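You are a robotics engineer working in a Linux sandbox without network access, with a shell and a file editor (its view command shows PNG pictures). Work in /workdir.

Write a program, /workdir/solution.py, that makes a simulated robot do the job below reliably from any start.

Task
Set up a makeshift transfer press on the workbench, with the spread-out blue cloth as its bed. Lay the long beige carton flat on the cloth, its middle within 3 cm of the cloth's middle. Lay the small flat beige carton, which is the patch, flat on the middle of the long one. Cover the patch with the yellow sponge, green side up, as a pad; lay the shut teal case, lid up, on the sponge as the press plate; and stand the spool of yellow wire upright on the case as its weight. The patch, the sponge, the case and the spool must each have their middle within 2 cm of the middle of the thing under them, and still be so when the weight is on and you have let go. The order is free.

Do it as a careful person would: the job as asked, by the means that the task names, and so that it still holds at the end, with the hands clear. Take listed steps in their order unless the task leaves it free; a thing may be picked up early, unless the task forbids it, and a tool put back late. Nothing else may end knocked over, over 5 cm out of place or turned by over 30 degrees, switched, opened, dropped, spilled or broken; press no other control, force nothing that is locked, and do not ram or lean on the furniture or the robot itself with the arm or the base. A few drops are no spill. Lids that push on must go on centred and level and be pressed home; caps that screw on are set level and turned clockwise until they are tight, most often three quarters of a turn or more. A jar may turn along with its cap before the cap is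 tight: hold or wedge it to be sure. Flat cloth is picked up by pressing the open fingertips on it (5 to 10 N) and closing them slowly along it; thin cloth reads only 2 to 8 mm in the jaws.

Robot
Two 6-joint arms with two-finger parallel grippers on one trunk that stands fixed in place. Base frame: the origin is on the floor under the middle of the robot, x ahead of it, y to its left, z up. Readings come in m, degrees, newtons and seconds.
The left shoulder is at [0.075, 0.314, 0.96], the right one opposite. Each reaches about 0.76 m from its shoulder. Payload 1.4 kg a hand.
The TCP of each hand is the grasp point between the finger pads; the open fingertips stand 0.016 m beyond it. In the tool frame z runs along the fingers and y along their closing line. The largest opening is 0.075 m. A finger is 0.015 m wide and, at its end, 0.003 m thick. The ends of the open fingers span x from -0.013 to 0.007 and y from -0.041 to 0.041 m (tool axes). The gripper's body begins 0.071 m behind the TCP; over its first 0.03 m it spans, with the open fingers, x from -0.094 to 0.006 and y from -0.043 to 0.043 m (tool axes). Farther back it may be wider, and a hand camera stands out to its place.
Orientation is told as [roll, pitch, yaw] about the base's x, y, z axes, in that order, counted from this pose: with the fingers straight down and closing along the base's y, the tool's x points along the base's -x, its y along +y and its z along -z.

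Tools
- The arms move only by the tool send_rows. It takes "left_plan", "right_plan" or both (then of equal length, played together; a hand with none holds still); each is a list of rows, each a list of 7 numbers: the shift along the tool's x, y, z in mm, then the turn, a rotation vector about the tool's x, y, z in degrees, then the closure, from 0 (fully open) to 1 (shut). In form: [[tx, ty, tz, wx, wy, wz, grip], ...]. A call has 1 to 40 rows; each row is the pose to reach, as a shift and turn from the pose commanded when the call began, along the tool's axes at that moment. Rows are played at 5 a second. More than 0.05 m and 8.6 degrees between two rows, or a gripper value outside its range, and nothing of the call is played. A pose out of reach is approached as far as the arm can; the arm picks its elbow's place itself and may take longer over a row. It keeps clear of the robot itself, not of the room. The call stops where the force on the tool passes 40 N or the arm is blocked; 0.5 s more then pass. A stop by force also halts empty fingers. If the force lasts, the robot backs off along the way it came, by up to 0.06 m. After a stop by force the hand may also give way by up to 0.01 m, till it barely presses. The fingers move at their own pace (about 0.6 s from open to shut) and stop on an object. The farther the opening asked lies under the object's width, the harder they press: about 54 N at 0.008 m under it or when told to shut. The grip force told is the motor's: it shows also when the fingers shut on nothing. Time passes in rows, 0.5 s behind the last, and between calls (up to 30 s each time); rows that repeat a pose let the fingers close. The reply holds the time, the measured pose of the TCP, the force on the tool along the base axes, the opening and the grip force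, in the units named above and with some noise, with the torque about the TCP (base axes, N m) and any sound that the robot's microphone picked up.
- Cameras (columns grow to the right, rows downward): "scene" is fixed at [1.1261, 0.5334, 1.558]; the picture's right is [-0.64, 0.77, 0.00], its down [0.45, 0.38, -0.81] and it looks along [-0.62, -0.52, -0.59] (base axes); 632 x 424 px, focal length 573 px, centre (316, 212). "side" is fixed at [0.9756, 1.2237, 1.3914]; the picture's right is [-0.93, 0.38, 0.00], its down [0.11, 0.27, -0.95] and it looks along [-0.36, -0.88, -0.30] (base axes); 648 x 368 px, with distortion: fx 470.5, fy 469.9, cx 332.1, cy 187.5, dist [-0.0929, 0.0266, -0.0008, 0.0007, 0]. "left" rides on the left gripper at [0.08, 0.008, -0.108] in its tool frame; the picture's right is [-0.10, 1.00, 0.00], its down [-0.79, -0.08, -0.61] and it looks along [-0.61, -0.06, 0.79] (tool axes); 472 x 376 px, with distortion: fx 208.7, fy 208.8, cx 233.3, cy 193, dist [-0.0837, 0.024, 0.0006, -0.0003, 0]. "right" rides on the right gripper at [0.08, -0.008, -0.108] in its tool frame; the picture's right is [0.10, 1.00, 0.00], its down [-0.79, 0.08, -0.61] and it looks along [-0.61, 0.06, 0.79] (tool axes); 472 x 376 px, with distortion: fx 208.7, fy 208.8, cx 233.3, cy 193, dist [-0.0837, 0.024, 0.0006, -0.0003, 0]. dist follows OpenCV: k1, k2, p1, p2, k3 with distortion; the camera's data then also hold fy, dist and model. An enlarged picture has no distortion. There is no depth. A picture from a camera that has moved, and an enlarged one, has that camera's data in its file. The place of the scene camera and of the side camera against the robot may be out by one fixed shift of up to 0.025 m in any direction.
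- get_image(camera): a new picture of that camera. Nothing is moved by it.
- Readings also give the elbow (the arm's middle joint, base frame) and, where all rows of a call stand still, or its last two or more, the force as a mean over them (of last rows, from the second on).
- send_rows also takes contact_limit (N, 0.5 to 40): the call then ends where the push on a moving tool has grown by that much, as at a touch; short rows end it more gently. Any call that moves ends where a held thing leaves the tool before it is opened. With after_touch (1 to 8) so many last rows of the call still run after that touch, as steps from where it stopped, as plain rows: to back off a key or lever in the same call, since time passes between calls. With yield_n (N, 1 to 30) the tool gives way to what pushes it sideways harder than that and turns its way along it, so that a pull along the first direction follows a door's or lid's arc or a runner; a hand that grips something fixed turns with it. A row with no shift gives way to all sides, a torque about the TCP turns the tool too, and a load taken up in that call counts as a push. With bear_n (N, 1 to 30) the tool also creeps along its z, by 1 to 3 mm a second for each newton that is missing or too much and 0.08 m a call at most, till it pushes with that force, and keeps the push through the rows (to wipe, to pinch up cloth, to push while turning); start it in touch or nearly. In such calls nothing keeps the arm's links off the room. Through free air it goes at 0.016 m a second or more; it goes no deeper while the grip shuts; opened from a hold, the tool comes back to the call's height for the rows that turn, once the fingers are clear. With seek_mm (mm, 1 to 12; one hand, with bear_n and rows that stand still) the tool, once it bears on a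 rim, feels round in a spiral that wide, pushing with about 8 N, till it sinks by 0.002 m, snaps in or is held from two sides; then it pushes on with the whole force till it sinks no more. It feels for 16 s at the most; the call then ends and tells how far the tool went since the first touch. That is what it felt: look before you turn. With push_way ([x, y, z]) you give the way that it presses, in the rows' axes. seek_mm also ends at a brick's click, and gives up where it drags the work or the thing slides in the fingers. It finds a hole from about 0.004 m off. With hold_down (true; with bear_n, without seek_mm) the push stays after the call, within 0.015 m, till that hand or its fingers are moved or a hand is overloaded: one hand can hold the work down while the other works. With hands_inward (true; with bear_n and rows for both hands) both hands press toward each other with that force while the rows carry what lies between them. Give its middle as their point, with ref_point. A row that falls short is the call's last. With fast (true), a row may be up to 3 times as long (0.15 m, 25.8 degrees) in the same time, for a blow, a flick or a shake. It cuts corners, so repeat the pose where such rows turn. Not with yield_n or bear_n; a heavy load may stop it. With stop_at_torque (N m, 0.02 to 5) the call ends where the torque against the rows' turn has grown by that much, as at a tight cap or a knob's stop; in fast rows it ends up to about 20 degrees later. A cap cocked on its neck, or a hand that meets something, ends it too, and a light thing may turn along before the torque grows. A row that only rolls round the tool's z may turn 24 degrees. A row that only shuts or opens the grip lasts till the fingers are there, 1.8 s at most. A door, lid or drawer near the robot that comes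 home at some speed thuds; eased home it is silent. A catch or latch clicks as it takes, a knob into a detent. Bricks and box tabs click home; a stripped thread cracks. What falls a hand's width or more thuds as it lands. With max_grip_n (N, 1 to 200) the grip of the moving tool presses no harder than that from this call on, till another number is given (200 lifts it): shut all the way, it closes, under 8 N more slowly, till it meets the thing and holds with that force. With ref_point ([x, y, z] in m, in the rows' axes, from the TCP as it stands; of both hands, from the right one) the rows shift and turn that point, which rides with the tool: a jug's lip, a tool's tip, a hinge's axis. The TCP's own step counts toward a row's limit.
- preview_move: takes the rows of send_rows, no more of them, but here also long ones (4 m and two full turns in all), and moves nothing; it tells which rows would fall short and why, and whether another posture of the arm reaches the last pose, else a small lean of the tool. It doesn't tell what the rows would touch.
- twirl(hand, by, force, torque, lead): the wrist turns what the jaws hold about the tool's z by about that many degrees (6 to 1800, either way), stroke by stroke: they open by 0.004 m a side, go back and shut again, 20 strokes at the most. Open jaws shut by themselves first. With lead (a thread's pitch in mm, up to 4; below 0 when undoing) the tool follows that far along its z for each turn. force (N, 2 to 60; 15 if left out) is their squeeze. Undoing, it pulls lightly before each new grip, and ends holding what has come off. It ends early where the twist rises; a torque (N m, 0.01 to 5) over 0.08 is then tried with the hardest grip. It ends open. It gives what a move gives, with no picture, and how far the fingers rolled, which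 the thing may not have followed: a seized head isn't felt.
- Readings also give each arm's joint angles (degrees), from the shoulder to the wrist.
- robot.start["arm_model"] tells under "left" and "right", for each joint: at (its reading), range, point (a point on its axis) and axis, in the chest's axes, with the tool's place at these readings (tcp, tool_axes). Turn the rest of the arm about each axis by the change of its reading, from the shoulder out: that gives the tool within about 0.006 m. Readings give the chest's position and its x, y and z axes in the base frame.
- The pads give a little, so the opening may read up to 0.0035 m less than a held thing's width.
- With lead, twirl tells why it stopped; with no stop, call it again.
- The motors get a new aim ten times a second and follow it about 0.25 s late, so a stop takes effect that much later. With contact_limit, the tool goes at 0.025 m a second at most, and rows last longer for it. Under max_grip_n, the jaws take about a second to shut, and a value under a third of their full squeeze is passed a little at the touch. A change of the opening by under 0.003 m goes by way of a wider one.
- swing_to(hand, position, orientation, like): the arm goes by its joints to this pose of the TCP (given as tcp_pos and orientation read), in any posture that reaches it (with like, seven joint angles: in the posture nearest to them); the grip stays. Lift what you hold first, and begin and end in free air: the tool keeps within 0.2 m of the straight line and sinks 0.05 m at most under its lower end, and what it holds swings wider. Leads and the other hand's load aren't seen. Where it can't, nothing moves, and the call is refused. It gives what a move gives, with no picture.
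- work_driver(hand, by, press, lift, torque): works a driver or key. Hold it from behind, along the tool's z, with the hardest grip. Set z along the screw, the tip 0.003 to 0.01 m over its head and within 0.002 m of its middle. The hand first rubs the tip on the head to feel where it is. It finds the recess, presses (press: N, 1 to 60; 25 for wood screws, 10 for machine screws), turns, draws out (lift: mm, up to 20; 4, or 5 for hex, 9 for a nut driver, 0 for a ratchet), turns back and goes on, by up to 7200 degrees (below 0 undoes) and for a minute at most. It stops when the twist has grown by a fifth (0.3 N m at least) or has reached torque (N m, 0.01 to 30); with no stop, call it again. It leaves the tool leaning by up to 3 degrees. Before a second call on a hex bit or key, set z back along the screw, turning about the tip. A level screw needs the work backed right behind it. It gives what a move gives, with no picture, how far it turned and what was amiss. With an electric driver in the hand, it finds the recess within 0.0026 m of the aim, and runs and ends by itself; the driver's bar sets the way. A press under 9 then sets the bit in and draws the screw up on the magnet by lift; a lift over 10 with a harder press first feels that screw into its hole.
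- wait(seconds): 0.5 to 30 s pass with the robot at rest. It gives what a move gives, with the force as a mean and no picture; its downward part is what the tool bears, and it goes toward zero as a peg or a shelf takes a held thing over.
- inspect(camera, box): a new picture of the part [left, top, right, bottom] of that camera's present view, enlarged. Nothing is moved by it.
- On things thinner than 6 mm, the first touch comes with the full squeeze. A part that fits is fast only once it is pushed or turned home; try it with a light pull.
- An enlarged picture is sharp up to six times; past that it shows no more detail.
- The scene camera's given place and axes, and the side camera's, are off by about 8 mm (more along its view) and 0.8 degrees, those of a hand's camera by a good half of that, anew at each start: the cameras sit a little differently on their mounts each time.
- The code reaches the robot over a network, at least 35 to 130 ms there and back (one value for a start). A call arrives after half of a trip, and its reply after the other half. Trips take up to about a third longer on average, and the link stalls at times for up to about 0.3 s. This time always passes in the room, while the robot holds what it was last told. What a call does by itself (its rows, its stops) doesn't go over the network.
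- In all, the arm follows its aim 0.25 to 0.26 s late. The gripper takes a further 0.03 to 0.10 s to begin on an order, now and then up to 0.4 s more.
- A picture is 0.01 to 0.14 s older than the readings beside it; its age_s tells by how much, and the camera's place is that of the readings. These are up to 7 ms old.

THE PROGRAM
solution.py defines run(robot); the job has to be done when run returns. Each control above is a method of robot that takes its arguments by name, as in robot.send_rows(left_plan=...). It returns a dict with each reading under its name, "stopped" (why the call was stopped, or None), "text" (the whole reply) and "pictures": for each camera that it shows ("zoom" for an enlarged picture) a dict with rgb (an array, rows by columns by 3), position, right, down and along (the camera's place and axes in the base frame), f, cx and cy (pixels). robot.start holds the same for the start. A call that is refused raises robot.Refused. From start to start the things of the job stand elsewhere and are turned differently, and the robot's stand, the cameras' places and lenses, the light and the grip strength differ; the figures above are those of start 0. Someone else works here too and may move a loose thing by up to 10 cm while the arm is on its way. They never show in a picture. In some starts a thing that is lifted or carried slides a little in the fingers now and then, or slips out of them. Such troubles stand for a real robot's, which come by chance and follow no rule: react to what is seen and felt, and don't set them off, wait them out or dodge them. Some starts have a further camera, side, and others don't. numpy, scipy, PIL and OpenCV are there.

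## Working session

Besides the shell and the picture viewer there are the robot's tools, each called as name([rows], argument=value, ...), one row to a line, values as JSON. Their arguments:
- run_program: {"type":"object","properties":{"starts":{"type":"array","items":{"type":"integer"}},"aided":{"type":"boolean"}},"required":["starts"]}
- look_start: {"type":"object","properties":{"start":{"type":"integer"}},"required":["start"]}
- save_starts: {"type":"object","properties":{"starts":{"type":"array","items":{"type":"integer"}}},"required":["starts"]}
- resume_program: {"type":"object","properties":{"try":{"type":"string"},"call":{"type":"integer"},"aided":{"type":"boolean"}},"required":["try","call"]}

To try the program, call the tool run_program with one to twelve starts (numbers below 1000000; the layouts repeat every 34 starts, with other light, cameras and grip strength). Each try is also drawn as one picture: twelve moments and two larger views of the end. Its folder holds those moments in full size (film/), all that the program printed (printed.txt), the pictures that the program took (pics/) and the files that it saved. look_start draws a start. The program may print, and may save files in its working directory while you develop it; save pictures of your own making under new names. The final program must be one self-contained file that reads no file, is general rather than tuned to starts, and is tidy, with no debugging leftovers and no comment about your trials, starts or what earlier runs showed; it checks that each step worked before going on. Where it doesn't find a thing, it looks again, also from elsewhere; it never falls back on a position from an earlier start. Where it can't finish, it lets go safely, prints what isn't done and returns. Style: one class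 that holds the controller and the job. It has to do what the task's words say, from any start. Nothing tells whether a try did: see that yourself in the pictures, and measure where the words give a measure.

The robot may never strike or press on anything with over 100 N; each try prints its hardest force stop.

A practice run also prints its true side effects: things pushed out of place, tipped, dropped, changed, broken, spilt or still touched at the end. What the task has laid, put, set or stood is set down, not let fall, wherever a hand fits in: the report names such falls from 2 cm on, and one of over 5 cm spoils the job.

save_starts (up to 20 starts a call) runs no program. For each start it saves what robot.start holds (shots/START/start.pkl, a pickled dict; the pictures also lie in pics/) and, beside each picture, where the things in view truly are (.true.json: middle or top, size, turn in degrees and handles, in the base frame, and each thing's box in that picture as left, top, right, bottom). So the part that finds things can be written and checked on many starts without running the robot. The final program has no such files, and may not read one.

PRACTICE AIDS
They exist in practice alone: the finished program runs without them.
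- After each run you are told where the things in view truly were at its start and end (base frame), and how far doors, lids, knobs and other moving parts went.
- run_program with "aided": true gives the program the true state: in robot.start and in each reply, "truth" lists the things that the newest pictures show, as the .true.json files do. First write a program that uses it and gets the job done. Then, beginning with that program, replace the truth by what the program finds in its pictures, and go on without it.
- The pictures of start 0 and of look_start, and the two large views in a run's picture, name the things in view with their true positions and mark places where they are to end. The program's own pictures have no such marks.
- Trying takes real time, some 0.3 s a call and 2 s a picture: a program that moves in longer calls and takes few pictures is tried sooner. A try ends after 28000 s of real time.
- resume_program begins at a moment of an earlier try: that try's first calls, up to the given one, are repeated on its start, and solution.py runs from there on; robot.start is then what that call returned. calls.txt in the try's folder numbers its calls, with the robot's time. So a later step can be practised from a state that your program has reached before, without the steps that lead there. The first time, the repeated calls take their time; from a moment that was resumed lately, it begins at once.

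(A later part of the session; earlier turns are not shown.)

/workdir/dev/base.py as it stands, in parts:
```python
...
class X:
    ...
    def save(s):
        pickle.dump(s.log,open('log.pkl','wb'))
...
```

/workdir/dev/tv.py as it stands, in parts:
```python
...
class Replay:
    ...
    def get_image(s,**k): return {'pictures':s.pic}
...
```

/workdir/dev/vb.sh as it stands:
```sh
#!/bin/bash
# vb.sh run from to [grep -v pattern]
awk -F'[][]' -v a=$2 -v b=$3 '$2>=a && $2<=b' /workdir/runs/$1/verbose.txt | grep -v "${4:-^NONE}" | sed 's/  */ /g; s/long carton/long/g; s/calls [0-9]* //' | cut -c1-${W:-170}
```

```bash
cd /workdir/dev/src; cat b_things.py d_plan.py
```

```text
BENCH = 0.900
CLOTH_TOP = BENCH + 0.006
WALL_GAP = 0.021  # between the bench's edge, as it shows, and the wall
LONG, PATCH, SPONGE, CASE, SPOOL = LAYERS = ("long carton", "patch", "sponge", "case", "spool")
SIZE = {LONG: (0.168, 0.049, 0.016), PATCH: (0.042, 0.030, 0.012), SPONGE: (0.096, 0.066, 0.032),
        CASE: (0.070, 0.050, 0.026), SPOOL: (0.056, 0.056, 0.040)}
PARTS = {
    LONG: [solid(slab(0.168, 0.049, [(0, 0), (0.0158, 0.0003)]), "shaded beige"),
           solid(slab(0.168, 0.049, [(0.0157, 0), (0.016, 0)]), "beige")],
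    PATCH: [solid(slab(0.042, 0.030, [(0, 0), (0.0108, 0.0003)]), "shaded beige"),
            solid(slab(0.042, 0.030, [(0.0107, 0), (0.011, 0)]), "beige")],
    SPONGE: [solid(slab(0.0958, 0.0654, [(0, 0.0023), (0.0023, 0), (0.029, 0)], 0.009), "yellow"),
             solid(slab(0.096, 0.0656, [(0.0258, 0), (0.030, 0), (0.032, 0.002)], 0.009), "green")],
    CASE: [solid(slab(0.070, 0.050, [(0, 0), (0.026, 0)]), "teal", gloss=0.14)],
    SPOOL: [solid(slab(0.051, 0.051, [(0.003, 0), (0.039, 0)], 0.0255), "yellow"),
            solid(slab(0.056, 0.056, [(0.038, 0), (0.040, 0)], 0.028), "white")],
}
# Ranges of log(red / green) and log(blue / green), counted from the colour of the bench's wood:
# (none below, full from, full up to, none above).
COLOURS = {
    "blue": ((-0.85, -0.65, -0.30, -0.15), (0.30, 0.50, 2.0, 3.0)),
    "teal": ((-5.0, -4.0, -0.70, -0.35), (0.00, 0.12, 0.55, 0.70)),
    "green": ((-1.10, -0.90, -0.36, -0.15), (-0.70, -0.50, 0.02, 0.14)),
    "yellow": ((-0.45, -0.25, 0.20, 0.32), (-5.0, -4.0, -0.40, -0.15)),
    "beige": ((-0.14, -0.07, 0.10, 0.20), (0.03, 0.12, 0.24, 0.36)),
    "shaded beige": ((-0.32, -0.20, 0.08, 0.16), (-0.01, 0.07, 0.50, 0.62)),
    "wood": ((-0.15, -0.08, 0.12, 0.20), (-0.25, -0.15, 0.04, 0.11)),
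    "white": ((-0.27, -0.19, -0.02, 0.06), (0.05, 0.14, 0.28, 0.38)),
}
CLOTH_TINT = np.array([-0.52, 0.75, -0.70])

# How each thing is taken: places along it, sides (0: across its width, 90: across its length), how far
# the jaws may be askew (degrees), heights of the fingertips over its underside, and the squeeze (N).
GRASPS = {
    LONG: ((0, -0.015, -0.03, -0.04, -0.05), (0,), (0, 5, 10), (0.003, 0.006), 30),
    PATCH: ((0, -0.006), (0, 90), (0, 8, 16, 24), (0.0025,), 15),
    SPONGE: ((0, -0.01, -0.02), (0,), (0, 4, 8), (0.008, 0.012), 7),
    CASE: ((0, -0.006, -0.012), (0,), (0, 5, 10), (0.004,), 25),
    SPOOL: ((0, -0.004), range(0, 180, 10), (0,), (0.012, 0.018), 35),
}
# A thing that cannot be taken where it lies is first slid under a fingertip: to within this radius of the
# arm's base, and off the wall.
EASY_REACH = {LONG: 0.69, PATCH: 0.64, SPONGE: 0.65, CASE: 0.65, SPOOL: 0.665}
SLIDING_PRESS = 3.0  # N
# Tilts and rolls of the hand at which a fingertip has grip on a smooth top: steep, or flat and on its side.
SLIDING_POSTURES = [*product((20, 32, 40), (0, -30, 30, -66, 66)), *product((66, 70), (-54, 54)),
                    *product((65, 68, 71, 74, 78, 82), (-68, 68))]

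HANDS = ("left", "right")
ARM_BASE = {"left": np.array([0.06, 0.3, 0.96]), "right": np.array([0.06, -0.3, 0.96])}
SHOULDER, UPPER_ARM, FOREARM, FOREARM_BEND, WRIST_LINK = 0.02, 0.264, 0.2523, 13.8, 0.074
WRIST = np.array([-0.044, 0, -0.1664])
WRIST_MOTOR = 0.075, 0.047  # how far it stands out from the wrist, in the arm's plane, and its radius
FULL_STRETCH = 0.5155
# A nearly straight arm drifts, and its joints' friction reads as a great force on the tool.
STEADY_SLACK = 0.008  # what is left of the reach wherever there is a choice
LEAST_BEND = 9  # of the elbow (degrees), whatever the aim
JOINT_RANGE = np.array([140, 115, 170, 87, 87, 117])
JOINT_PLAY = np.array([0.2, 0.5, 0.45, 0.4, 0.3, 0.25])  # degrees by which friction keeps each joint behind
JOINT_STIFFNESS = np.array([80, 80, 80, 10, 10, 10])  # N m per radian
OPENING = 0.075
PAD = np.array([0.001, 0, 0.009])  # the part of the fingers that holds a flat thing
# Balls (x, y, z, radius) that fill the fingers, open and shut, and the rest of the hand with its camera.
FINGER_BALLS = [(0.001, 0.0015, 0.011, 0.005), (-0.004, 0.0035, -0.004, 0.007), (-0.015, 0.0075, -0.03, 0.011),
                (-0.015, 0.0235, -0.058, 0.006), (-0.085, 0.0235, -0.058, 0.006)]
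OPEN_FINGERS, SHUT_FINGERS = (np.array([(x, side * (gap / 2 + y), z, radius) for side in (-1, 1)
                                        for x, y, z, radius in FINGER_BALLS]) for gap in (OPENING, 0))
HAND_BALLS = np.array([(x, side * y, z, radius) for side in (-1, 1) for x, y, z, radius in [
    (-0.004, 0.035, -0.081, 0.011), (-0.004, 0.012, -0.081, 0.011), (-0.082, 0.033, -0.085, 0.011),
    (-0.04, 0.048, -0.066, 0.007), (0.084, 0.008, -0.115, 0.015)]]
    + [(-0.044, 0, -0.12, 0.036), (*WRIST, 0.045), (-0.044, 0, -0.24, 0.047), (0.02, 0, -0.125, 0.008),
       (0.05, 0, -0.12, 0.008)])

TIP = np.array([0.0063, 0.039, 0.016])  # the corner of an open fingertip that the hand's camera sees
# What the hand's camera sees of a finger whose pad lies at y = 0, and of the gripper's body.
FINGER_SHAPE = np.array([(0.008, -0.0005, 0.017), (-0.002, -0.0005, 0.017), (0.008, 0.005, 0.017),
                         (-0.002, 0.005, 0.017), (-0.012, -0.0005, -0.062), (-0.062, -0.0005, -0.062),
                         (-0.012, 0.040, -0.062), (-0.062, 0.040, -0.062)])
FINGERS = {side: solid(FINGER_SHAPE * [1, side, 1]) for side in (-1, 1)}
GRIPPER_BODY = solid(np.array(list(product((-0.095, 0.004), (-0.07, 0.07), (-0.11, -0.06)))))


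class Setback(Exception):
    """A step did not go as planned; the job looks again and goes on from there."""


class Impasse(Exception):
    """The job cannot be finished."""


class TransferPress:
    """The controller and the job."""

    def __init__(self, robot):
        self.robot = robot
        self.readings = robot.start
        self.casts = {}  # per camera: its colour cast
        self.scene_pose = None  # the scene camera's pose, corrected by the sizes of the things
        self.mount_errors = {}  # per hand: by how much its camera really sits elsewhere
        self.errors = {hand: (np.zeros(3), np.eye(3)) for hand in HANDS}  # true tool pose against the read one
        self.aims = {}  # per hand: the pose last commanded
        self.anchored = set()  # the hands whose error is known from a look
        self.drags = {hand: np.zeros(6) for hand in HANDS}  # per joint: the way its friction is wound up (-1 to 1)
        self.grips = {hand: 0.0 for hand in HANDS}
        self.held = {}  # per hand: the name of the thing in it, and its pose in the tool's frame
        self.places = {}  # per thing that is not in a hand: its pose
        self.pile = []  # the layers that lie on one another, from below
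        self.misses = Counter()  # per thing: how often in a row a hand did not find it at its place
        self.placings = Counter()  # per thing: how often it has been put on the pile
        self.fumbles = []  # the tool poses at which the fingers got no hold
        self.strokes = []  # the places from which things have been slid
        self.cloth = None  # the cloth's outline
        self.middle = np.array([0.5, 0.0])  # its middle; until it is found, the middle of the arms' reach
        self.wall = np.array([0, 0, 0, 1.0])  # its outward normal and its distance along that
        self.homes = {hand: heading(self.read_pose(hand)[:3, 3] - ARM_BASE[hand]) for hand in HANDS}
        self.wholes = {camera: self.view_of(camera, robot.start["pictures"][camera]) for camera in ("scene", *HANDS)}
        self.mounts = {hand: np.linalg.inv(self.read_pose(hand)) @ self.wholes[hand].pose for hand in HANDS}

    # ------------------------------------------------------------------ reach and room

    @staticmethod
    def joints_for(hand, poses):
        """Joint angles (degrees) that give tool poses as read, and the distance from shoulder to wrist link."""
        fingers, across = poses[..., :3, 2], poses[..., :3, 0]
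        wrist = poses[..., :3, :3] @ WRIST + poses[..., :3, 3] - ARM_BASE[hand]
        outward = unit(wrist * [1, 1, 0])
        pitch = np.arctan2(np.sum(fingers * outward, -1), fingers[..., 2]) % (2 * np.pi)
        out = np.sum(wrist * outward, -1) - SHOULDER - WRIST_LINK * np.sin(pitch)
        up = wrist[..., 2] - WRIST_LINK * np.cos(pitch)
        stretch = np.hypot(out, up)
        bend = np.arccos(np.clip((stretch ** 2 - UPPER_ARM ** 2 - FOREARM ** 2) / (2 * UPPER_ARM * FOREARM), -1, 1))
        lean = np.arctan2(out, up) - np.arctan2(FOREARM * np.sin(bend), UPPER_ARM + FOREARM * np.cos(bend))
        elbow = bend + np.radians(FOREARM_BEND)
        swing = np.arcsin(np.sum(fingers * np.cross(UP, outward), -1))
        unrolled = np.cos(pitch)[..., None] * outward - np.sin(pitch)[..., None] * UP
        roll = np.arctan2(np.sum(across * np.cross(fingers, unrolled), -1), np.sum(across * unrolled, -1))
        angles = np.stack([np.radians(heading(wrist)), lean, elbow, pitch - lean - elbow, swing, roll], -1)
        return np.degrees(angles), stretch

    @staticmethod
    def bones(hand, joints):
        """Where these joint angles put the shoulder, the elbow, the forearm's end and the wrist."""
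        azimuth, lean, elbow, flex = joints[:4]
        ways = turn("z", azimuth) @ turn("y", [90, lean, lean + elbow - FOREARM_BEND, lean + elbow + flex]) @ UP
        return ARM_BASE[hand] + np.cumsum(ways * np.c_[[SHOULDER, UPPER_ARM, FOREARM, WRIST_LINK]], 0)

    def pose_for(self, hand, joints):
        """The tool pose that these joint angles give."""
        azimuth, lean, elbow, flex, swing, roll = joints
        axes = turn("z", azimuth) @ turn("y", lean + elbow + flex) @ turn("x", -swing) @ turn("z", roll)
        return frame(self.bones(hand, joints)[-1] - axes @ WRIST, axes)

    def as_read(self, hand, poses):
        """What the readings will be when the tool truly has these poses."""
        shift, twist = self.errors[hand]
        return frame(poses[..., :3, 3] - shift, poses[..., :3, :3] @ twist.T)

    def as_true(self, hand, pose):
        """Where the tool truly is when it is read at this pose."""
        shift, twist = self.errors[hand]
        return frame(pose[:3, 3] + shift, pose[:3, :3] @ twist)

    def slack(self, hand, poses):
        """How far (m) true tool poses lie inside the arm's reach; the wrist's limits count as reach."""
        joints, stretch = self.joints_for(hand, self.as_read(hand, poses))
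        wrist_room = np.min([86, 86, 116] - abs(joints[..., 3:]), -1)
        return np.minimum(np.minimum(FULL_STRETCH - stretch, stretch - 0.18), 0.002 * wrist_room)

    @staticmethod
    def distance(poses, balls, name, place):
        """Least distance between a thing and balls that ride on the poses."""
        length, width, height = SIZE[name]
        corner = width / 2 if name == SPOOL else 0
        local = carry(np.linalg.inv(place) @ poses, balls[:, :3])
        flat = abs(local[..., :2]) - [length / 2 - corner, width / 2 - corner]
        beside = np.maximum(np.linalg.norm(np.maximum(flat, 0), axis=-1) - corner, 0)
        return np.min(np.hypot(beside, np.maximum(local[..., 2] - height, 0)) - balls[:, 3], -1)

    def wall_gap(self, hand, poses, balls):
        """Least distance of the wall from balls that ride on the tool poses, and from the wrist's motor."""
        wrist, (stand, radius) = poses[..., :3, :3] @ WRIST + poses[..., :3, 3], WRIST_MOTOR
        motor = wrist + stand * unit(np.cross(poses[..., :3, 2], np.cross(UP, wrist - ARM_BASE[hand])))
        farthest = np.max(carry(poses, balls[:, :3]) @ self.wall[:3] + balls[:, 3], -1)
        return self.wall[3] - np.maximum(farthest, motor @ self.wall[:3] + radius)

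    def room(self, hand, poses, floor, others, fingers=OPEN_FINGERS, spare=0.0):
        """For tool poses at a thing lying at height `floor`: cost of their tightness (infinite where they
        cannot be had with so much to spare), and per other thing whether it is in the way."""
        slack, wall = self.slack(hand, poses), self.wall_gap(hand, poses, np.vstack([HAND_BALLS, fingers]))
        lowest = np.min(carry(poses, HAND_BALLS[:, :3])[..., 2] - HAND_BALLS[:, 3], -1) - BENCH
        cost = 2 * (ramp(slack, 0.025, 0) ** 2 + ramp(lowest, 0.024, 0) ** 2 + ramp(wall, 0.03, 0) ** 2)
        cost += 2 * ramp(slack, STEADY_SLACK, 0)
        cost[np.minimum(slack, np.minimum(lowest, wall - 0.002)) < spare] = np.inf
        blocked = {}
        for name, place in others.items():
            gap = self.distance(poses, HAND_BALLS, name, place)
            if place[2, 3] + SIZE[name][2] > floor + 0.005:
                gap = np.minimum(gap, self.distance(poses, fingers, name, place) + 0.003)
            cost += 2 * ramp(gap, 0.025, 0.005) ** 2
            blocked[name] = gap < 0.004 + spare
        return cost, blocked

    @staticmethod
    def grasps(name, place):
        """Ways to take a thing: the tool's poses in the thing's frame, and what speaks against each."""
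        spots, sides, skews, heights, _ = GRASPS[name]
        skews = sorted({sign * skew for skew in skews for sign in (-1, 1)})
        spot, side, end, skew, height, tilt = np.array(list(product(
            spots, sides, (0, 180), skews, heights, (0, 10, 20, 26, 32, 38, 42, 46, 49, 52, 54, 56, 58)))).T
        axes = turn("z", side + end + skew) @ turn("y", -tilt) @ FINGERS_DOWN
        position = turn("z", side + end)[:, :, 0] * spot[:, None] - axes @ PAD
        on_cloth = 0.0015 * (place[2, 3] > BENCH + 0.003)
        position[:, 2] = height + on_cloth + 0.016 * np.cos(np.radians(tilt)) + 0.007 * np.sin(np.radians(tilt))
        cost = (((tilt - 34) / 25) ** 2 + (skew / max(skews[-1], 1)) ** 2 + 150 * (height - heights[0])
                + 2 * (spot / min(spots)) ** 2 + (name == PATCH) * (side > 0) * (0.2 + (skew / 14) ** 2))
        return frame(position, axes), cost

    @staticmethod
    def clamped(name, held):
        """A thing's poses in the tool's frame once the shutting jaws have squared and centred it."""
        across = held[..., 1, :3] * [1, 1, 0]
        if name != SPOOL:
            across = across * (abs(across) == abs(across).max(-1, keepdims=True))
        twist = np.cross((held[..., :3, :3] @ unit(across)[..., None])[..., 0], [0, 1, 0])
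        axes = Rotation.from_rotvec(twist).as_matrix()
        position = (axes @ (held[..., :3, 3] - PAD)[..., None])[..., 0] + PAD
        return frame(position * [1, 0, 1], axes @ held[..., :3, :3])

    @staticmethod
    def fingertip_holds(name, way):
        """Ways to press the shut fingers on a thing's top to slide it one way: the tool's poses in the thing's
        frame, and what speaks against each.  Rolled on its side, the hand can lie flatter and so reaches
        farther.  The sponge clings to the bench, and tips over unless it is pressed behind its middle."""
        _, width, top = SIZE[name]
        spots = {LONG: np.outer((-0.06, 0.06), (1, 0, 0)), SPONGE: np.outer((0, -0.008, -0.016), way)}
        options = product(spots.get(name, [0 * UP]), np.linspace(0, width / 2 - 0.007, 4), range(0, 360, 6),
                          SLIDING_POSTURES)
        *spot, short, side, tilt, roll = np.array([(*spot, *rest, *posture) for spot, *rest, posture in options]).T
        axes = turn("z", side) @ turn("y", -tilt) @ FINGERS_DOWN @ turn("z", roll)
        tips = np.array(list(product((-0.002, 0.006), (-0.003, 0.003), [0.016]))) @ np.swapaxes(axes, 1, 2)
        lowest = tips[np.arange(len(tips)), tips[..., 2].argmin(1)]
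        touch = np.transpose(spot) - turn("z", side)[:, :, 0] * short[:, None]
        cost = abs(tilt - 32) / 25 + 150 * touch @ way if name == SPONGE else abs(tilt - 68) / 25
        return frame(touch + top * UP - lowest, axes), cost + 150 * short

    def stroke(self, name, hand):
        """The shift that brings a thing within a hand's easy reach and off the wall, and the things in its way.
        It stays off the cloth's rim, and between the things and the wall, where there is sure to be bench."""
        place, shifts = self.places[name], lattice(0.08, 0.08, 0, step=0.01)
        lengths, moved = np.linalg.norm(shifts, axis=1), nudge(place, shifts)
        spots = PARTS[name][-1].spots[::3] * [1, 1, 0]
        rim = np.c_[spots, np.zeros(len(spots))]
        ground = np.vstack([self.cloth[:, 0], *(self.corners(*entry)[:, :2] for entry in self.places.items())])
        ground = np.vstack([ground, ground + np.outer(self.wall[3] - WALL_GAP - ground @ self.wall[:2], self.wall[:2])])
        radii = np.linalg.norm((self.as_read(hand, moved)[:, :3, 3] - ARM_BASE[hand])[:, :2], axis=1)
        cost = (60 * np.maximum(radii - EASY_REACH[name], 0) + 10 * lengths + 4 * radii
                + 80 * np.maximum(moved[:, :3, 3] @ self.wall[:3] - self.wall[3] + 0.095, 0)
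                + 900 * np.maximum(0.014 - self.depth(cv2.convexHull(np.float32(ground)), moved[:, :3, 3]), 0))
        swept = np.array([nudge(place, share * shifts) for share in (0.5, 1)])
        if place[2, 3] < BENCH + 0.003:
            cost += 150 * np.maximum(self.depth(self.cloth, carry(swept, spots)).max((0, 2)) + 0.008, 0)
        hits = {other: self.distance(swept, rim, other, pose).min(0)
                < min(0.008, self.distance(place, rim, other, pose) - 0.001)
                for other, pose in self.places.items() if other != name}
        cost += sum((9 if other in self.pile else 1) * hit for other, hit in hits.items())
        best = np.where((lengths > 0.025) & (lengths < 0.085), cost, np.inf).argmin()
        return shifts[best], [other for other in hits if hits[other][best]]

    @staticmethod
    def depth(outline, points):
        """How far points lie inside an outline."""
        depths = [cv2.pointPolygonTest(outline, (x, y), True) for x, y, _ in points.reshape(-1, 3).tolist()]
        return np.reshape(depths, points.shape[:-1])

    def settings(self, hand, name, held, goal, others):
        """For each way of holding a thing (its poses in the tool's frame): the best tool pose for setting it
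        down at the goal, level if at all possible, and its cost."""
        level = np.linalg.inv(held)[:, None]
        veer, dip = np.array(list(product((0, -10, 10, -20, 20, -32, 32, -45, 45), (0, -4, 4, -9, 9)))).T
        level = frame(axes=turn("z", -heading(np.cross(level[..., :3, 1], UP)))) @ level
        goals = goal + SIZE[name][0] / 2 * np.radians(abs(dip))[:, None] * UP
        poses = frame(goals, turn("z", heading(goal - ARM_BASE[hand]) + veer) @ turn("y", dip)) @ level
        cost, blocked = self.room(hand, poses, goal[2], others)
        cost += 2 * ramp(self.slack(hand, nudge(poses, 0.035 * UP)), 0.035, 0) ** 2
        cost += (veer / 40) ** 2 + abs(dip) + np.where(sum(blocked.values()), np.inf, 0)
        best, rows = cost.argmin(1), np.arange(len(held))
        return poses[rows, best], cost[rows, best]

    def plan(self, name, goal, hands=HANDS, sliding=False, near=None):
        """The best way to take a thing, or to slide it: the hand, its pose, and the things in the way.  A thing
        is taken so that it can be set down at the goal, if there is one.  With `near`, the hand is already at
        the thing and is to turn little from that pose.  None if it cannot be done."""
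        place, best = self.places[name], None
        others = {other: pose for other, pose in self.places.items() if other != name}
        for hand in hands:
            stroke, blockers = self.stroke(name, hand) if sliding else (None, [])
            local, base_cost = (self.fingertip_holds(name, unit(stroke) @ place[:3, :3]) if sliding
                                else self.grasps(name, place))
            reached = np.flatnonzero(self.slack(hand, place @ local) > -0.002)
            poses = place @ local[reached]
            limits = place[2, 3], others, SHUT_FINGERS if sliding else OPEN_FINGERS, 0.003 if near is None else -0.002
            cost, blocked = self.room(hand, poses, *limits)
            for share in (0.5, 1) if sliding else ():
                for other, hit in self.room(hand, nudge(poses, share * stroke), *limits)[1].items():
                    blocked[other] |= hit
            cost += base_cost[reached] + np.sum((self.joints_for(hand, poses)[0][:, 4:] / 60) ** 2, 1)
            cost += sum((12 if other in self.pile else 4) * hit for other, hit in blocked.items())
            for fumble in self.fumbles:
                cost += 4 * ramp(np.sum((poses - fumble)[:, :3] ** 2 * [1, 1, 1, 100], (1, 2)), 0.3, 0)
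            if near is not None:
                cost += 4 * np.sum((poses - near)[:, :3, :3] ** 2, (1, 2))
            short = [k for k in np.argsort(cost)[:150] if np.isfinite(cost[k])]
            if short and goal is not None:
                held = self.clamped(name, np.linalg.inv(local[reached[short]]))
                cost[short] += np.minimum(self.settings(hand, name, held, goal, others)[1], 9)
            k = min(short, key=cost.__getitem__, default=None)
            if short and (best is None or cost[k] < best.cost):
                blockers += [other for other in blocked if blocked[other][k]]
                best = SimpleNamespace(hand=hand, sliding=sliding, pose=poses[k], stroke=stroke, cost=cost[k],
                                       blockers=[other for other in blockers if other not in self.pile])
        return best

    @staticmethod
    def inward(hand, pose):
        """The level direction from a pose to the arm's base."""
        return unit((ARM_BASE[hand] - pose[:3, 3]) * [1, 1, 0])
```

```bash
cd /workdir/dev; W=220 ./vb.sh 059_start2025 128 260 | grep -v "^\[[0-9]*\]  *\(long\|patch\|sponge\) " | head -150
```

```text
[129] glide left [473.4 -65.8 991.9] y138 t41.9 miss [-0.3 0.6 -1.6] slack 42 F [9.8, -7.4, 3.1] gap 0.0496
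[130] glide left [473.4 -65.8 981.9] y138 t41.9 miss [ 0.2 -0.5 2.4] slack 47 F [4.2, -3.9, 3.6] gap 0.0496
[131] grip left (0.0,) 0.0745 0.0
[132] glide left [ 458.6 -53.1 1044.5] y138 t42.2 miss [-0.1 -0.7 2.1] slack 30 F [1.4, -0.2, -1.0] gap 0.0745
[134] look left True err [-6.5 1.8 -4.1] [-0.4 1.6 0.5] {'long': 0.48, 'patch': 0.0, 'sponge': 0.21, 'case': 0.67}
[134] case [476.3 -68.4 965.8] y-41 t0.5 TRUE [482. -65. 973.] y137 t0
[135] travel left [ 310. 299.9 1080. ] y180 t28.0 miss [-0.4 0.9 2.2] slack 31 F [3.1, -1.0, 2.0] gap 0.0745
[137] survey [470.6 -70.7] [0.474, -0.069, 0.903] ['long', 'patch', 'sponge', 'case']
[137] spool [ 596.8 -311.4 900. ] y39 t0.0 TRUE [ 601. -306. 920.] y210 t0
[137] case [475.1 -68. 966.2] y-42 t1.0 TRUE [482. -65. 973.] y137 t0
[137] == move ['spool'] clock 209.3 real 292
[137] == pick ['spool'] clock 209.3 real 292
[137] grip right (0.0, 10) 0.0747 0.0
[138] travel right [ 567.4 -310.6 1008.9] y179 t38.0 miss [3.2 1.5 3.6] slack 59 F [3.6, 0.9, 2.2] gap 0.0747
[140] look right True err [ -6.7 -4. -11. ] [-1.2 3.7 0.8] {'spool': 0.99}
[140] spool [ 596.8 -311.4 900. ] y32 t0.0 TRUE [ 601. -306. 920.] y210 t0
[141] glide right [ 579.4 -311.9 970. ] y-178 t38.0 miss [-1.8 -0. -2.2] slack 73 F [-1.2, 0.4, 2.5] gap 0.0747
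[143] look right True err [ -6.2 -3.4 -10.5] [-1.3 3.7 0.9] {'spool': 0.99}
[143] spool [ 596.8 -311.4 900. ] y30 t0.0 TRUE [ 601. -306. 920.] y210 t0
[143] grip right (0.0,) 0.0747 0.0
[144] glide right [ 592. -311.4 928.9] y-180 t38.0 miss [-1.3 0.2 0.9] slack 82 F [-0.1, -0.9, 0.6] gap 0.0747
[145] grip right (1.0, 35) 0.055 33.9
[146] glide right [ 589.7 -311.6 960.8] y-180 t37.7 miss [-2.1 0.3 -1.5] slack 68 F [-2.5, 0.0, -3.1] gap 0.055
[146] == put ['right', True] clock 224.7 real 303
[147] !! send_rows stopped in row 16 (right hand): the held thing left the tool; the commanded pose is now the measured one ['clock: 228.3', "right joints allow a turn about the tool's z of: [130.0, -110.0]", 'stopped in
[147] STOP before: read [ 593.8 -307.9 969.8] [-0.5 31.9 72.5 35.3 -0.8 -1.5] aim [ 597.3 -307.3 979.7] [-0.3 31.2 72.3 34.5 -1. -1.4] err [ -6.2 -3.4 -10.5] [-1.3 3.7 0.9]
[147] STOP row 1 [ 596.8 -305.5 980.1] [-0.2 31. 72.3 34.6 -0.9 -1.5]
[147] STOP row 2 [ 595.4 -301. 981.4] [ 0.2 30.7 72.5 34.8 -0.6 -1.8]
[147] STOP row 3 [ 593.3 -294.6 983.6] [ 0.8 30.3 72.7 35.1 -0.3 -2.1]
[147] STOP row 4 [ 590.6 -286.4 987. ] [ 1.6 29.7 72.8 35.6 0.1 -2.5]
[147] STOP row 5 [ 587.4 -276.6 991.6] [ 2.6 28.9 72.9 36.3 0.4 -2.9]
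[147] STOP row 6 [ 583.6 -265.3 997.6] [ 3.8 28.1 72.8 37. 0.8 -3.3]
[147] STOP row 7 [ 579.3 -252.8 1004.8] [ 5.1 27.2 72.6 37.9 1.2 -3.7]
[147] STOP row 8 [ 574.4 -239.6 1012.6] [ 6.5 26.2 72.4 38.9 1.7 -4.2]
[147] STOP row 9 [ 568.7 -225.9 1020.7] [ 8. 25.3 72. 40.1 2.1 -4.8]
[147] STOP row 10 [ 562.2 -212.1 1028.6] [ 9.5 24.3 71.7 41.2 2.6 -5.3]
[147] STOP row 11 [ 555.4 -198.7 1036.3] [11. 23.4 71.2 42.4 3.1 -5.8]
[147] STOP row 12 [ 548.3 -186. 1043.7] [12.5 22.6 70.8 43.7 3.6 -6.4]
[147] STOP row 13 [ 541.2 -174.1 1050.7] [13.9 21.8 70.2 44.9 4. -6.9]
[147] STOP row 14 [ 534.5 -163.5 1057.2] [15.2 21.2 69.7 46. 4.5 -7.4]
[147] STOP after [ 536.9 -165.1 1049.9] [15.0, 21.7, 0.0, 70.4, 45.2, 85.8, -7.2] [-7.9, -3.0, -4.3] stopped in row 16 (right hand)
[148] travel RAISED Setback('the spool slipped out of the fingers')
[148] put RAISED Setback('the spool slipped out of the fingers')
[148] move RAISED Setback('the spool slipped out of the fingers')
[149] grip right (0.0,) 0.0751 0.0
[150] glide right [ 531.3 -168.9 1099.5] y-156 t39.2 miss [ 0.3 -0.1 0.8] slack 20 F [-6.1, -1.5, -4.3] gap 0.0751
[151] travel right [ 310. -299.5 1080. ] y-180 t28.0 miss [-2.2 0.1 -0.7] slack 33 F [2.4, 2.0, 3.4] gap 0.0751
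[153] survey [470.5 -70.6] [0.474, -0.069, 0.903] ['long', 'patch', 'sponge', 'case']
[153] case [475.2 -67.9 966.1] y-42 t0.9 TRUE [483. -65. 973.] y137 t0
[153] spool [ 552. -201.5 906. ] y47 t0.0 TRUE [ 557. -198. 925.] y209 t0
[153] == move ['spool'] clock 236.6 real 317
[153] == pick ['spool'] clock 236.6 real 317
[153] grip right (0.0, 10) 0.0751 0.2
[154] travel right [ 522.8 -205.1 1016.4] y-173 t38.0 miss [ 2.2 0.5 -0.3] slack 83 F [-4.1, -2.3, -2.7] gap 0.0751
[156] look right True err [ -5.7 -8.4 -10. ] [-1.1 3.7 0.7] {'spool': 0.97}
[156] spool [ 552. -201.5 906. ] y52 t0.0 TRUE [ 557. -198. 925.] y209 t0
[157] glide right [ 535.5 -205.1 976. ] y-168 t38.0 miss [-2. -1.2 -0.3] slack 98 F [-0.6, 1.3, 1.6] gap 0.0751
[159] look right True err [-6.8 -6. -9.8] [-1.3 3.7 0.8] {'spool': 0.98}
[159] spool [ 552. -201.5 906. ] y49 t0.0 TRUE [ 557. -198. 925.] y209 t0
[159] grip right (0.0,) 0.0751 0.1
[160] glide right [ 547.3 -202.3 936.4] y-171 t38.0 miss [-0.5 0.7 -0.5] slack 108 F [-0.5, 0.3, 2.5] gap 0.0751
[161] grip right (1.0, 35) 0.0546 33.9
[162] glide right [ 547. -201.4 969.3] y-171 t38.2 miss [-2.6 -1.8 -7.6] slack 92 F [-5.6, -1.2, -4.8] gap 0.0546
[162] == put ['right', True] clock 252.1 real 332
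[163] !! send_rows stopped in row 11 (right hand): the held thing left the tool; the commanded pose is now the measured one ['clock: 254.8', "right joints allow a turn about the tool's z of: [120.0, -110.0]", 'stopped in
[163] STOP before: read [ 551.2 -197.2 971.5] [12.8 24.3 83.4 32.1 -3.5 2.2] aim [ 554.1 -195.6 986.5] [13. 23.2 82.7 31.9 -3.8 2.3] err [-6.8 -6. -9.8] [-1.3 3.7 0.8]
[163] STOP row 1 [ 553.8 -195.7 996.5] [13. 23. 80.6 34.1 -3.8 2.3]
[163] STOP row 2 [ 552.8 -193.2 998.3] [13.2 22.9 80.4 34.4 -3.4 1.8]
[163] STOP row 3 [ 550.4 -188.2 1003.3] [13.6 22.5 79.8 35.2 -2.6 1. ]
[163] STOP row 4 [ 546.8 -181.7 1011.3] [14.2 21.9 78.9 36.5 -1.8 -0. ]
[163] STOP row 5 [ 542.1 -173.8 1021.5] [15. 21.3 77.6 38.3 -0.7 -1.2]
[163] STOP row 6 [ 536.6 -164.9 1033.1] [15.9 20.6 75.9 40.4 0.4 -2.7]
[163] STOP row 7 [ 530.7 -155.8 1045.2] [16.8 20.1 74. 42.6 1.7 -4.1]
[163] STOP row 8 [ 524.9 -147.3 1056.7] [17.7 19.8 71.9 44.9 2.9 -5.5]
[163] STOP row 9 [ 519.6 -140. 1066.9] [18.5 19.6 69.9 47. 3.9 -6.8]
[163] STOP row 10 [ 515.5 -134.4 1074.8] [19. 19.5 68.2 48.7 4.8 -7.8]
[163] STOP row 11 [ 512.8 -130.9 1079.8] [19.4 19.5 67. 49.8 5.3 -8.4]
[163] STOP row 12 [ 511.9 -129.6 1081.3] [19.5 19.5 66.6 50.2 5.5 -8.6]
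[163] STOP row 13 [ 511.9 -129.6 1081.3] [19.5 19.5 66.6 50.2 5.5 -8.6]
[163] STOP after [ 522.8 -142.5 1056.5] [18.2, 20.1, 0.0, 71.4, 45.5, 86.7, -6.1] [-1.4, -1.0, 0.0] stopped in row 11 (right hand)
[164] travel RAISED Setback('the spool slipped out of the fingers')
[164] put RAISED Setback('the spool slipped out of the fingers')
[164] move RAISED Setback('the spool slipped out of the fingers')
[165] grip right (0.0,) 0.0743 0.1
[166] glide right [ 516.2 -148.6 1106.9] y-155 t39.4 miss [-0.5 0.1 0.2] slack 21 F [-6.1, -2.8, -4.3] gap 0.0743
[167] travel right [ 310. -299.5 1080. ] y-180 t28.0 miss [-0. -0.8 1.9] slack 33 F [1.8, 1.6, 1.7] gap 0.0743
[169] survey [470.5 -70.7] [0.474, -0.069, 0.903] ['long', 'patch', 'sponge', 'case']
[169] case [475.2 -67.9 966.2] y-42 t0.9 TRUE [483. -65. 973.] y137 t0
[169] spool [ 550.4 -177.5 906. ] y39 t0.0 TRUE [ 555. -174. 925.] y206 t0
[169] == move ['spool'] clock 263.0 real 343
[169] == pick ['spool'] clock 263.0 real 343
[169] grip right (0.0, 10) 0.0743 0.0
[170] travel right [ 525.8 -172.5 1016.8] y169 t32.0 miss [-1.1 0.4 -0.4] slack 36 F [-7.1, -3.8, -2.9] gap 0.0743
[172] look right True err [-6.3 -9.5 -7.1] [ 0.4 3. -0.3] {'spool': 1.0}
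[172] spool [ 550.4 -177.5 906. ] y25 t0.0 TRUE [ 555. -174. 925.] y206 t0
[173] glide right [ 536.6 -173.8 976. ] y165 t32.0 miss [-0.5 0.1 -3.5] slack 50 F [1.2, 0.7, 2.7] gap 0.0743
[175] look right True err [-7.1 -7. -7.4] [ 0.7 2.8 -0.5] {'spool': 1.0}
[175] spool [ 550.4 -177.5 906. ] y24 t0.0 TRUE [ 555. -174. 925.] y206 t0
[175] grip right (0.0,) 0.0743 0.0
[177] glide right [ 546.6 -176.4 936.8] y164 t32.0 miss [ 0.4 -0.5 -0.8] slack 62 F [-0.5, 0.5, 1.2] gap 0.0743
[178] grip right (1.0, 35) 0.0537 33.8
[179] glide right [ 546.8 -177.4 969.7] y164 t31.9 miss [-1.9 -1.5 -1.7] slack 45 F [0.2, 0.9, -0.5] gap 0.0537
[179] == put ['right', True] clock 279.2 real 357
[180] !! send_rows stopped in row 11 (right hand): the held thing left the tool; the commanded pose is now the measured one ['clock: 281.9', "right joints allow a turn about the tool's z of: [120.0, -120.0]", 'stopped in
[180] STOP before: read [ 552. -171.9 975.4] [ 18.1 35.3 62.3 53. -18.2 29.9] aim [ 554.6 -172.1 976.1] [ 18. 35.7 61.6 53. -18.2 29.6] err [-7.1 -7. -7.4] [ 0.7 2.8 -0.5]
[180] STOP row 1 [ 554.5 -172.1 985.9] [ 18. 36.1 58.7 55.5 -18.2 29.6]
[180] STOP row 2 [ 553.4 -170.9 990.3] [ 18.1 35.4 59.1 55.2 -17.6 28.8]
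[180] STOP row 3 [ 551.6 -168. 995.2] [ 18.2 34.4 59.8 54.6 -16.6 27. ]
[180] STOP row 4 [ 549.1 -164.1 1000.4] [ 18.4 33.5 60.2 54.3 -15.1 24.4]
[180] STOP row 5 [ 545.9 -159.6 1007.4] [ 18.6 32.4 60.4 54.2 -13. 20.9]
[180] STOP row 6 [ 541.7 -154.7 1017.8] [ 18.8 31.4 59.8 54.9 -10.5 16.8]
[180] STOP row 7 [ 537.6 -149.5 1029. ] [18.9 30.6 58.7 55.8 -7.6 12.4]
[180] STOP row 8 [ 533.2 -144.4 1038.7] [19. 30. 57.5 57. -4.6 7.9]
[180] STOP row 9 [ 528.9 -139.5 1047.9] [19.1 29.7 55.8 58.6 -1.6 3.6]
[180] STOP row 10 [ 525.1 -135.1 1055.1] [19.2 29.9 53.8 60.5 1.2 -0.3]
[180] STOP row 11 [ 522.7 -131.1 1057.5] [19.2 30.7 51.7 62.4 3.5 -3.7]
[180] STOP row 12 [ 520.5 -128.2 1061.1] [19.2 31.3 49.8 64. 5.3 -6.2]
[180] STOP row 13 [ 519. -126.5 1064.1] [19.2 31.7 48.4 65.2 6.4 -7.8]
[180] STOP row 14 [ 518.5 -125.9 1065.2] [19.2 31.8 47.9 65.6 6.7 -8.3]
[180] STOP after [ 529.3 -138.4 1046.5] [19.1, 30.5, 0.0, 54.6, 59.5, 90.9, 2.3] [8.2, 2.0, 4.8] stopped in row 11 (right hand)
[181] travel RAISED Setback('the spool slipped out of the fingers')
[181] put RAISED Setback('the spool slipped out of the fingers')
[181] move RAISED Setback('the spool slipped out of the fingers')
[182] grip right (0.0,) 0.0746 0.2
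[183] glide right [ 497.7 -153.6 1100.3] y-163 t32.7 miss [-0. -0.6 -1.4] slack 9 F [-3.9, -2.4, -4.0] gap 0.0746
[184] travel right [ 310. -299.5 1080. ] y-180 t28.0 miss [-0. 0.9 2.5] slack 33 F [2.0, 0.7, 2.9] gap 0.0746
[186] survey [470.4 -71.1] [0.474, -0.069, 0.903] ['long', 'patch', 'sponge', 'case']
[186] case [475.4 -67.8 966.2] y-42 t0.9 TRUE [483. -65. 973.] y137 t0
[186] spool [ 544.8 -180.6 906. ] y38 t0.0 TRUE [ 550. -177. 925.] y224 t0
[186] == move ['spool'] clock 290.2 real 368
[186] == pick ['spool'] clock 290.2 real 368
[186] grip right (0.0, 10) 0.0746 0.0
[187] travel right [ 520.3 -175.2 1016.8] y168 t32.0 miss [ 0.3 -1.2 -0. ] slack 42 F [-5.4, -2.4, -1.9] gap 0.0746
[189] look right True err [-6.7 -8.8 -6.9] [ 0.7 3. -0.5] {'spool': 0.98}
[189] spool [ 544.8 -180.6 906. ] y35 t0.0 TRUE [ 550. -177. 925.] y224 t0
[190] glide right [ 531. -177. 976.] y165 t32.0 miss [0.2 0.8 1.2] slack 57 F [4.3, 2.1, 3.3] gap 0.0746
[193] look right True err [-6.4 -8.6 -7.3] [ 0.7 2.8 -0.5] {'spool': 0.99}
[193] spool [ 544.8 -180.6 906. ] y32 t0.0 TRUE [ 550. -177. 925.] y224 t0
[193] grip right (0.0,) 0.0746 0.1
[194] glide right [ 541.1 -179.4 936.8] y162 t32.0 miss [-0. -0.1 -0.7] slack 66 F [-2.5, -1.4, 0.7] gap 0.0746
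[195] grip right (1.0, 35) 0.055 34.7
[196] glide right [ 541.9 -180.5 970.3] y162 t32.0 miss [-2.7 -1.1 -1.3] slack 48 F [-6.1, -1.4, -3.4] gap 0.055
[196] == put ['right', True] clock 306.9 real 384
[197] !! send_rows stopped in row 12 (right hand): the held thing left the tool; the commanded pose is now the measured one ['clock: 309.6', "right joints allow a turn about the tool's z of: [120.0, -120.0]", 'stopped in
[197] STOP before: read [ 545.6 -173. 976.3] [ 18.5 34.3 63.7 53.5 -19.5 31.8] aim [ 549.1 -173.7 977.2] [ 18.4 34.5 63.3 53. -19.7 31.9] err [-6.4 -8.6 -7.3] [ 0.7 2.8 -0.5]
[197] STOP row 1 [ 549.1 -173.7 986.9] [ 18.4 34.9 60.5 55.5 -19.7 31.9]
[197] STOP row 2 [ 548.1 -171.9 991.2] [ 18.4 34.1 60.9 55.1 -18.9 30.8]
[197] STOP row 3 [ 546.6 -168.8 996.1] [ 18.6 33.2 61.5 54.5 -17.8 29. ]
[197] STOP row 4 [ 544.4 -165. 1001.2] [ 18.7 32.3 61.9 54.1 -16.2 26.1]
[197] STOP row 5 [ 541.7 -160.3 1008.2] [ 18.9 31.3 62. 53.9 -14. 22.5]
```

View /workdir/runs/059_start2025/film.png

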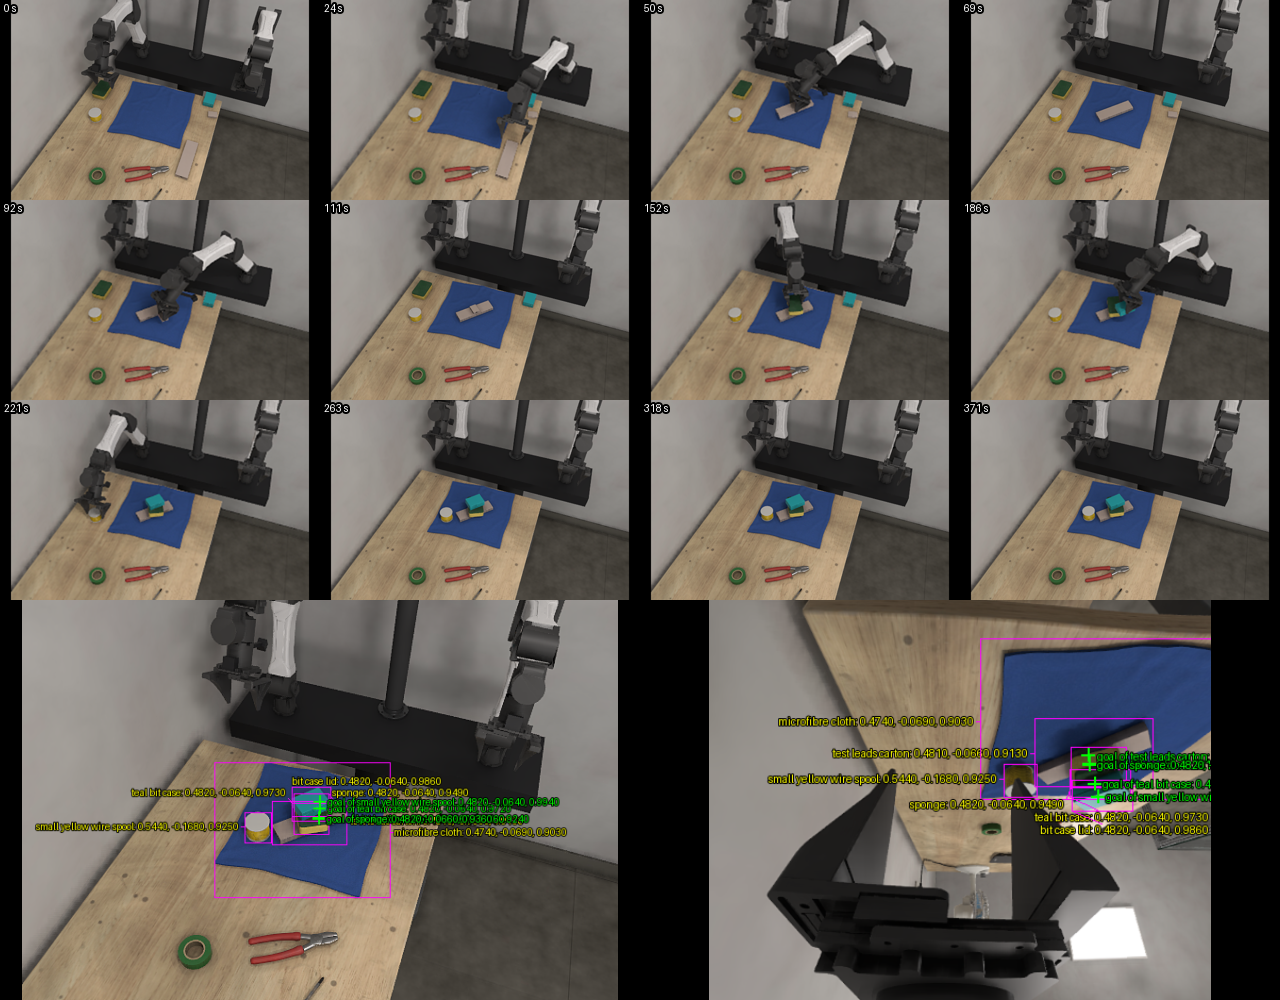

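```bash
cd /workdir/runs/059_start2025; grep '!!' verbose.txt | cut -c1-900; sed -n '140,150p;158,165p;176,182p' calls.txt | cut -c1-260; cat printed.txt; cd /workdir/dev;  W=200 ./vb.sh 059_start2025 198 260 | grep -v "^\[[0-9]*\]  *\(long\|patch\|sponge\|case\) " | grep -v "STOP row" | grep "grip\|spool\|STOP"
```

```text
[147]    !! send_rows stopped in row 16 (right hand): the held thing left the tool; the commanded pose is now the measured one ['clock: 228.3', "right joints allow a turn about the tool's z of: [130.0, -110.0]", 'stopped in row 16 (right hand): the held thing left the tool; the commanded pose is now the measured one']
[163]    !! send_rows stopped in row 11 (right hand): the held thing left the tool; the commanded pose is now the measured one ['clock: 254.8', "right joints allow a turn about the tool's z of: [120.0, -110.0]", 'stopped in row 11 (right hand): the held thing left the tool; the commanded pose is now the measured one']
[180]    !! send_rows stopped in row 11 (right hand): the held thing left the tool; the commanded pose is now the measured one ['clock: 281.9', "right joints allow a turn about the tool's z of: [120.0, -120.0]", 'stopped in row 11 (right hand): the held thing left the tool; the commanded pose is now the measured one']
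[197]    !! send_rows stopped in row 12 (right hand): the held thing left the tool; the commanded pose is now the measured one ['clock: 309.6', "right joints allow a turn about the tool's z of: [120.0, -120.0]", 'stopped in row 12 (right hand): the held thing left the tool; the commanded pose is now the measured one']
[214]    !! send_rows stopped in row 12 (right hand): the held thing left the tool; the commanded pose is now the measured one ['clock: 336.7', "right joints allow a turn about the tool's z of: [120.0, -120.0]", 'stopped in row 12 (right hand): the held thing left the tool; the commanded pose is now the measured one']
[230]    !! send_rows stopped in row 9 (right hand): the held thing left the tool; the commanded pose is now the measured one ['clock: 362.5', "right joints allow a turn about the tool's z of: [90.0, -150.0]", 'stopped in row 9 (right hand): the held thing left the tool; the commanded pose is now the measured one']
140 214.9 s inspect
141 216.8 s send_rows
142 218.1 s wait
143 218.1 s inspect
144 221.2 s send_rows
145 223.2 s send_rows
146 224.7 s send_rows
147 228.3 s send_rows
148 229.1 s swing_to
149 230.7 s send_rows
150 233.0 s send_rows
158 245.4 s wait
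159 245.4 s inspect
160 248.5 s send_rows
161 250.4 s send_rows
162 252.1 s send_rows
163 254.8 s send_rows
164 255.6 s swing_to
165 257.1 s send_rows
176 274.7 s send_rows
177 275.7 s send_rows
178 277.6 s send_rows
179 279.2 s send_rows
180 281.9 s send_rows
181 282.7 s swing_to
182 284.4 s send_rows
Looking again: the spool slipped out of the fingers
Looking again: the spool slipped out of the fingers
Looking again: the spool slipped out of the fingers
Looking again: the spool slipped out of the fingers
Looking again: the spool slipped out of the fingers
Looking again: the spool slipped out of the fingers
Not done, since time and again the spool slipped out of the fingers. Not in place: spool.
[198] travel RAISED Setback('the spool slipped out of the fingers')
[198] put RAISED Setback('the spool slipped out of the fingers')
[198] move RAISED Setback('the spool slipped out of the fingers')
[199] grip right (0.0,) 0.0747 0.1
[203] spool [ 542.2 -177.8 906. ] y39 t0.0 TRUE [ 547. -175. 925.] y252 t0
[203] == move ['spool'] clock 317.7 real 401
[203] == pick ['spool'] clock 317.7 real 401
[203] grip right (0.0, 10) 0.0747 0.0
[206] look right True err [-6.7 -9.2 -7.3] [ 0.7 3. -0.5] {'spool': 0.99}
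[206] spool [ 542.2 -177.8 906. ] y36 t0.0 TRUE [ 547. -175. 925.] y252 t0
[209] look right True err [-7.4 -6.4 -6.9] [ 0.7 2.9 -0.5] {'spool': 0.96}
[209] spool [ 542.2 -177.8 906. ] y32 t0.0 TRUE [ 547. -175. 925.] y252 t0
[209] grip right (0.0,) 0.0747 0.1
[212] grip right (1.0, 35) 0.0552 35.1
[214] STOP before: read [ 543. -171.2 974.1] [ 18.8 33.4 65.6 52.2 -19.6 32. ] aim [ 546.3 -171. 976.9] [ 18.8 33.8 64.6 52.3 -19.8 32. ] err [-7.4 -6.4 -6.9] [ 0.7 2.9 -0.5]
[214] STOP after [ 525.6 -139.9 1047.6] [18.8, 28.9, 0.0, 57.0, 58.4, 90.0, 1.4] [6.2, 2.3, 4.1] stopped in row 12 (right hand)
[215] travel RAISED Setback('the spool slipped out of the fingers')
[215] put RAISED Setback('the spool slipped out of the fingers')
[215] move RAISED Setback('the spool slipped out of the fingers')
[216] grip right (0.0,) 0.0749 0.1
[220] spool [ 535.2 -175.6 906. ] y40 t0.0 TRUE [ 540. -172. 925.] y-84 t0
[220] == move ['spool'] clock 344.8 real 435
[220] == pick ['spool'] clock 344.8 real 435
[220] grip right (0.0, 10) 0.0749 0.0
[223] look right True err [-6.5 -9.2 -6.7] [ 1.1 2.6 -0.8] {'spool': 0.97}
[223] spool [ 535.2 -175.6 906. ] y39 t0.0 TRUE [ 540. -172. 925.] y-84 t0
[226] look right True err [-7. -6.3 -6.6] [ 1.1 2.5 -0.8] {'spool': 0.98}
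[226] spool [ 535.2 -175.6 906. ] y40 t0.0 TRUE [ 540. -172. 925.] y-84 t0
[226] grip right (0.0,) 0.0749 0.1
[228] grip right (1.0, 35) 0.0549 34.0
[230] STOP before: read [ 536.9 -170.5 975.1] [ 19.1 32.4 66.8 52.8 -20. 34.3] aim [ 538.9 -170.3 976.6] [ 19. 32.7 66. 53. -19.9 34.3] err [-7. -6.3 -6.6] [ 1.1 2.5 -0.8]
[230] STOP after [ 535.4 -164.9 1014.1] [19.0, 32.0, 0.0, 58.8, 58.7, 106.2, 27.0] [-8.3, -2.9, -4.5] stopped in row 9 (right hand):
[231] travel RAISED Setback('the spool slipped out of the fingers')
[231] put RAISED Setback('the spool slipped out of the fingers')
[231] move RAISED Setback('the spool slipped out of the fingers')
[231] build RAISED Impasse('time and again the spool slipped out of the fingers')
[232] grip right (0.0,) 0.0751 0.1
```

```bash
cd /workdir/runs; grep -c "slipped" 0[3-5]*/printed.txt | grep -v ":0"; grep -h "slipped" 0*/printed.txt | sort | uniq -c; ls -d 0* | wc -l; ls /workdir/runs/059_start2025/pics | tail -50 | tr '\n' ' '
```

```text
030_start54/printed.txt:1
032_start27/printed.txt:1
032_start49/printed.txt:2
033_start202/printed.txt:1
033_start206/printed.txt:1
036_start214/printed.txt:1
036_start234/printed.txt:1
037_start218/printed.txt:1
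044_start1018/printed.txt:2
044_start1024/printed.txt:1
044_start1084/printed.txt:1
044_start221/printed.txt:1
046_start302/printed.txt:1
047_start315/printed.txt:1
048_start425/printed.txt:1
048_start426/printed.txt:1
048_start433/printed.txt:1
052_start2002/printed.txt:1
058_start2014/printed.txt:1
059_start2025/printed.txt:7
059_start2026/printed.txt:1
      3 Looking again: the case slipped out of the fingers
     10 Looking again: the long carton slipped out of the fingers
      6 Looking again: the patch slipped out of the fingers
     13 Looking again: the spool slipped out of the fingers
      1 Not done, since time and again the spool slipped out of the fingers. Not in place: spool.
235
160_zoom.json 160_zoom.png 163_scene.json 163_scene.png 164_zoom.json 164_zoom.png 167_zoom.json 167_zoom.png 170_zoom.json 170_zoom.png 181_scene.json 181_scene.png 182_zoom.json 182_zoom.png 185_zoom.json 185_zoom.png 188_zoom.json 188_zoom.png 198_scene.json 198_scene.png 199_zoom.json 199_zoom.png 202_zoom.json 202_zoom.png 205_zoom.json 205_zoom.png 216_scene.json 216_scene.png 217_zoom.json 217_zoom.png 220_zoom.json 220_zoom.png 224_zoom.json 224_zoom.png 234_scene.json 234_scene.png 235_zoom.json 235_zoom.png 238_zoom.json 238_zoom.png 241_zoom.json 241_zoom.png 252_scene.json 252_scene.png 253_zoom.json 253_zoom.png 256_zoom.json 256_zoom.png 259_zoom.json 259_zoom.png 
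```

```bash
cd /workdir; cp solution.py dev/sol_backup.py; cat > solution.py <<'E'
import numpy as np
from PIL import Image
def run(robot):
    def show(tag, r):
        p = robot.get_image(camera="right")
        Image.fromarray(p["pictures"]["right"]["rgb"]).save(f"d_{tag}.png")
        t = [x for x in p.get("truth") or [] if "spool" in x["name"]]
        print(tag, r["clock"], r["right_tcp_pos"], r["right_finger_gap"], r["right_grip_force"], r["stopped"], [(x["centre"], x.get("tilt"), x.get("yaw")) for x in t])
    show("s", robot.start)
    for k in range(8):
        r = robot.send_rows(right_plan=[[0.6*12, 0, -0.8*12, 0, 0, 0, 1.0]] * 1)
        show(str(k), r)
        if r["stopped"]: break
E
```

```text
(no output)
```

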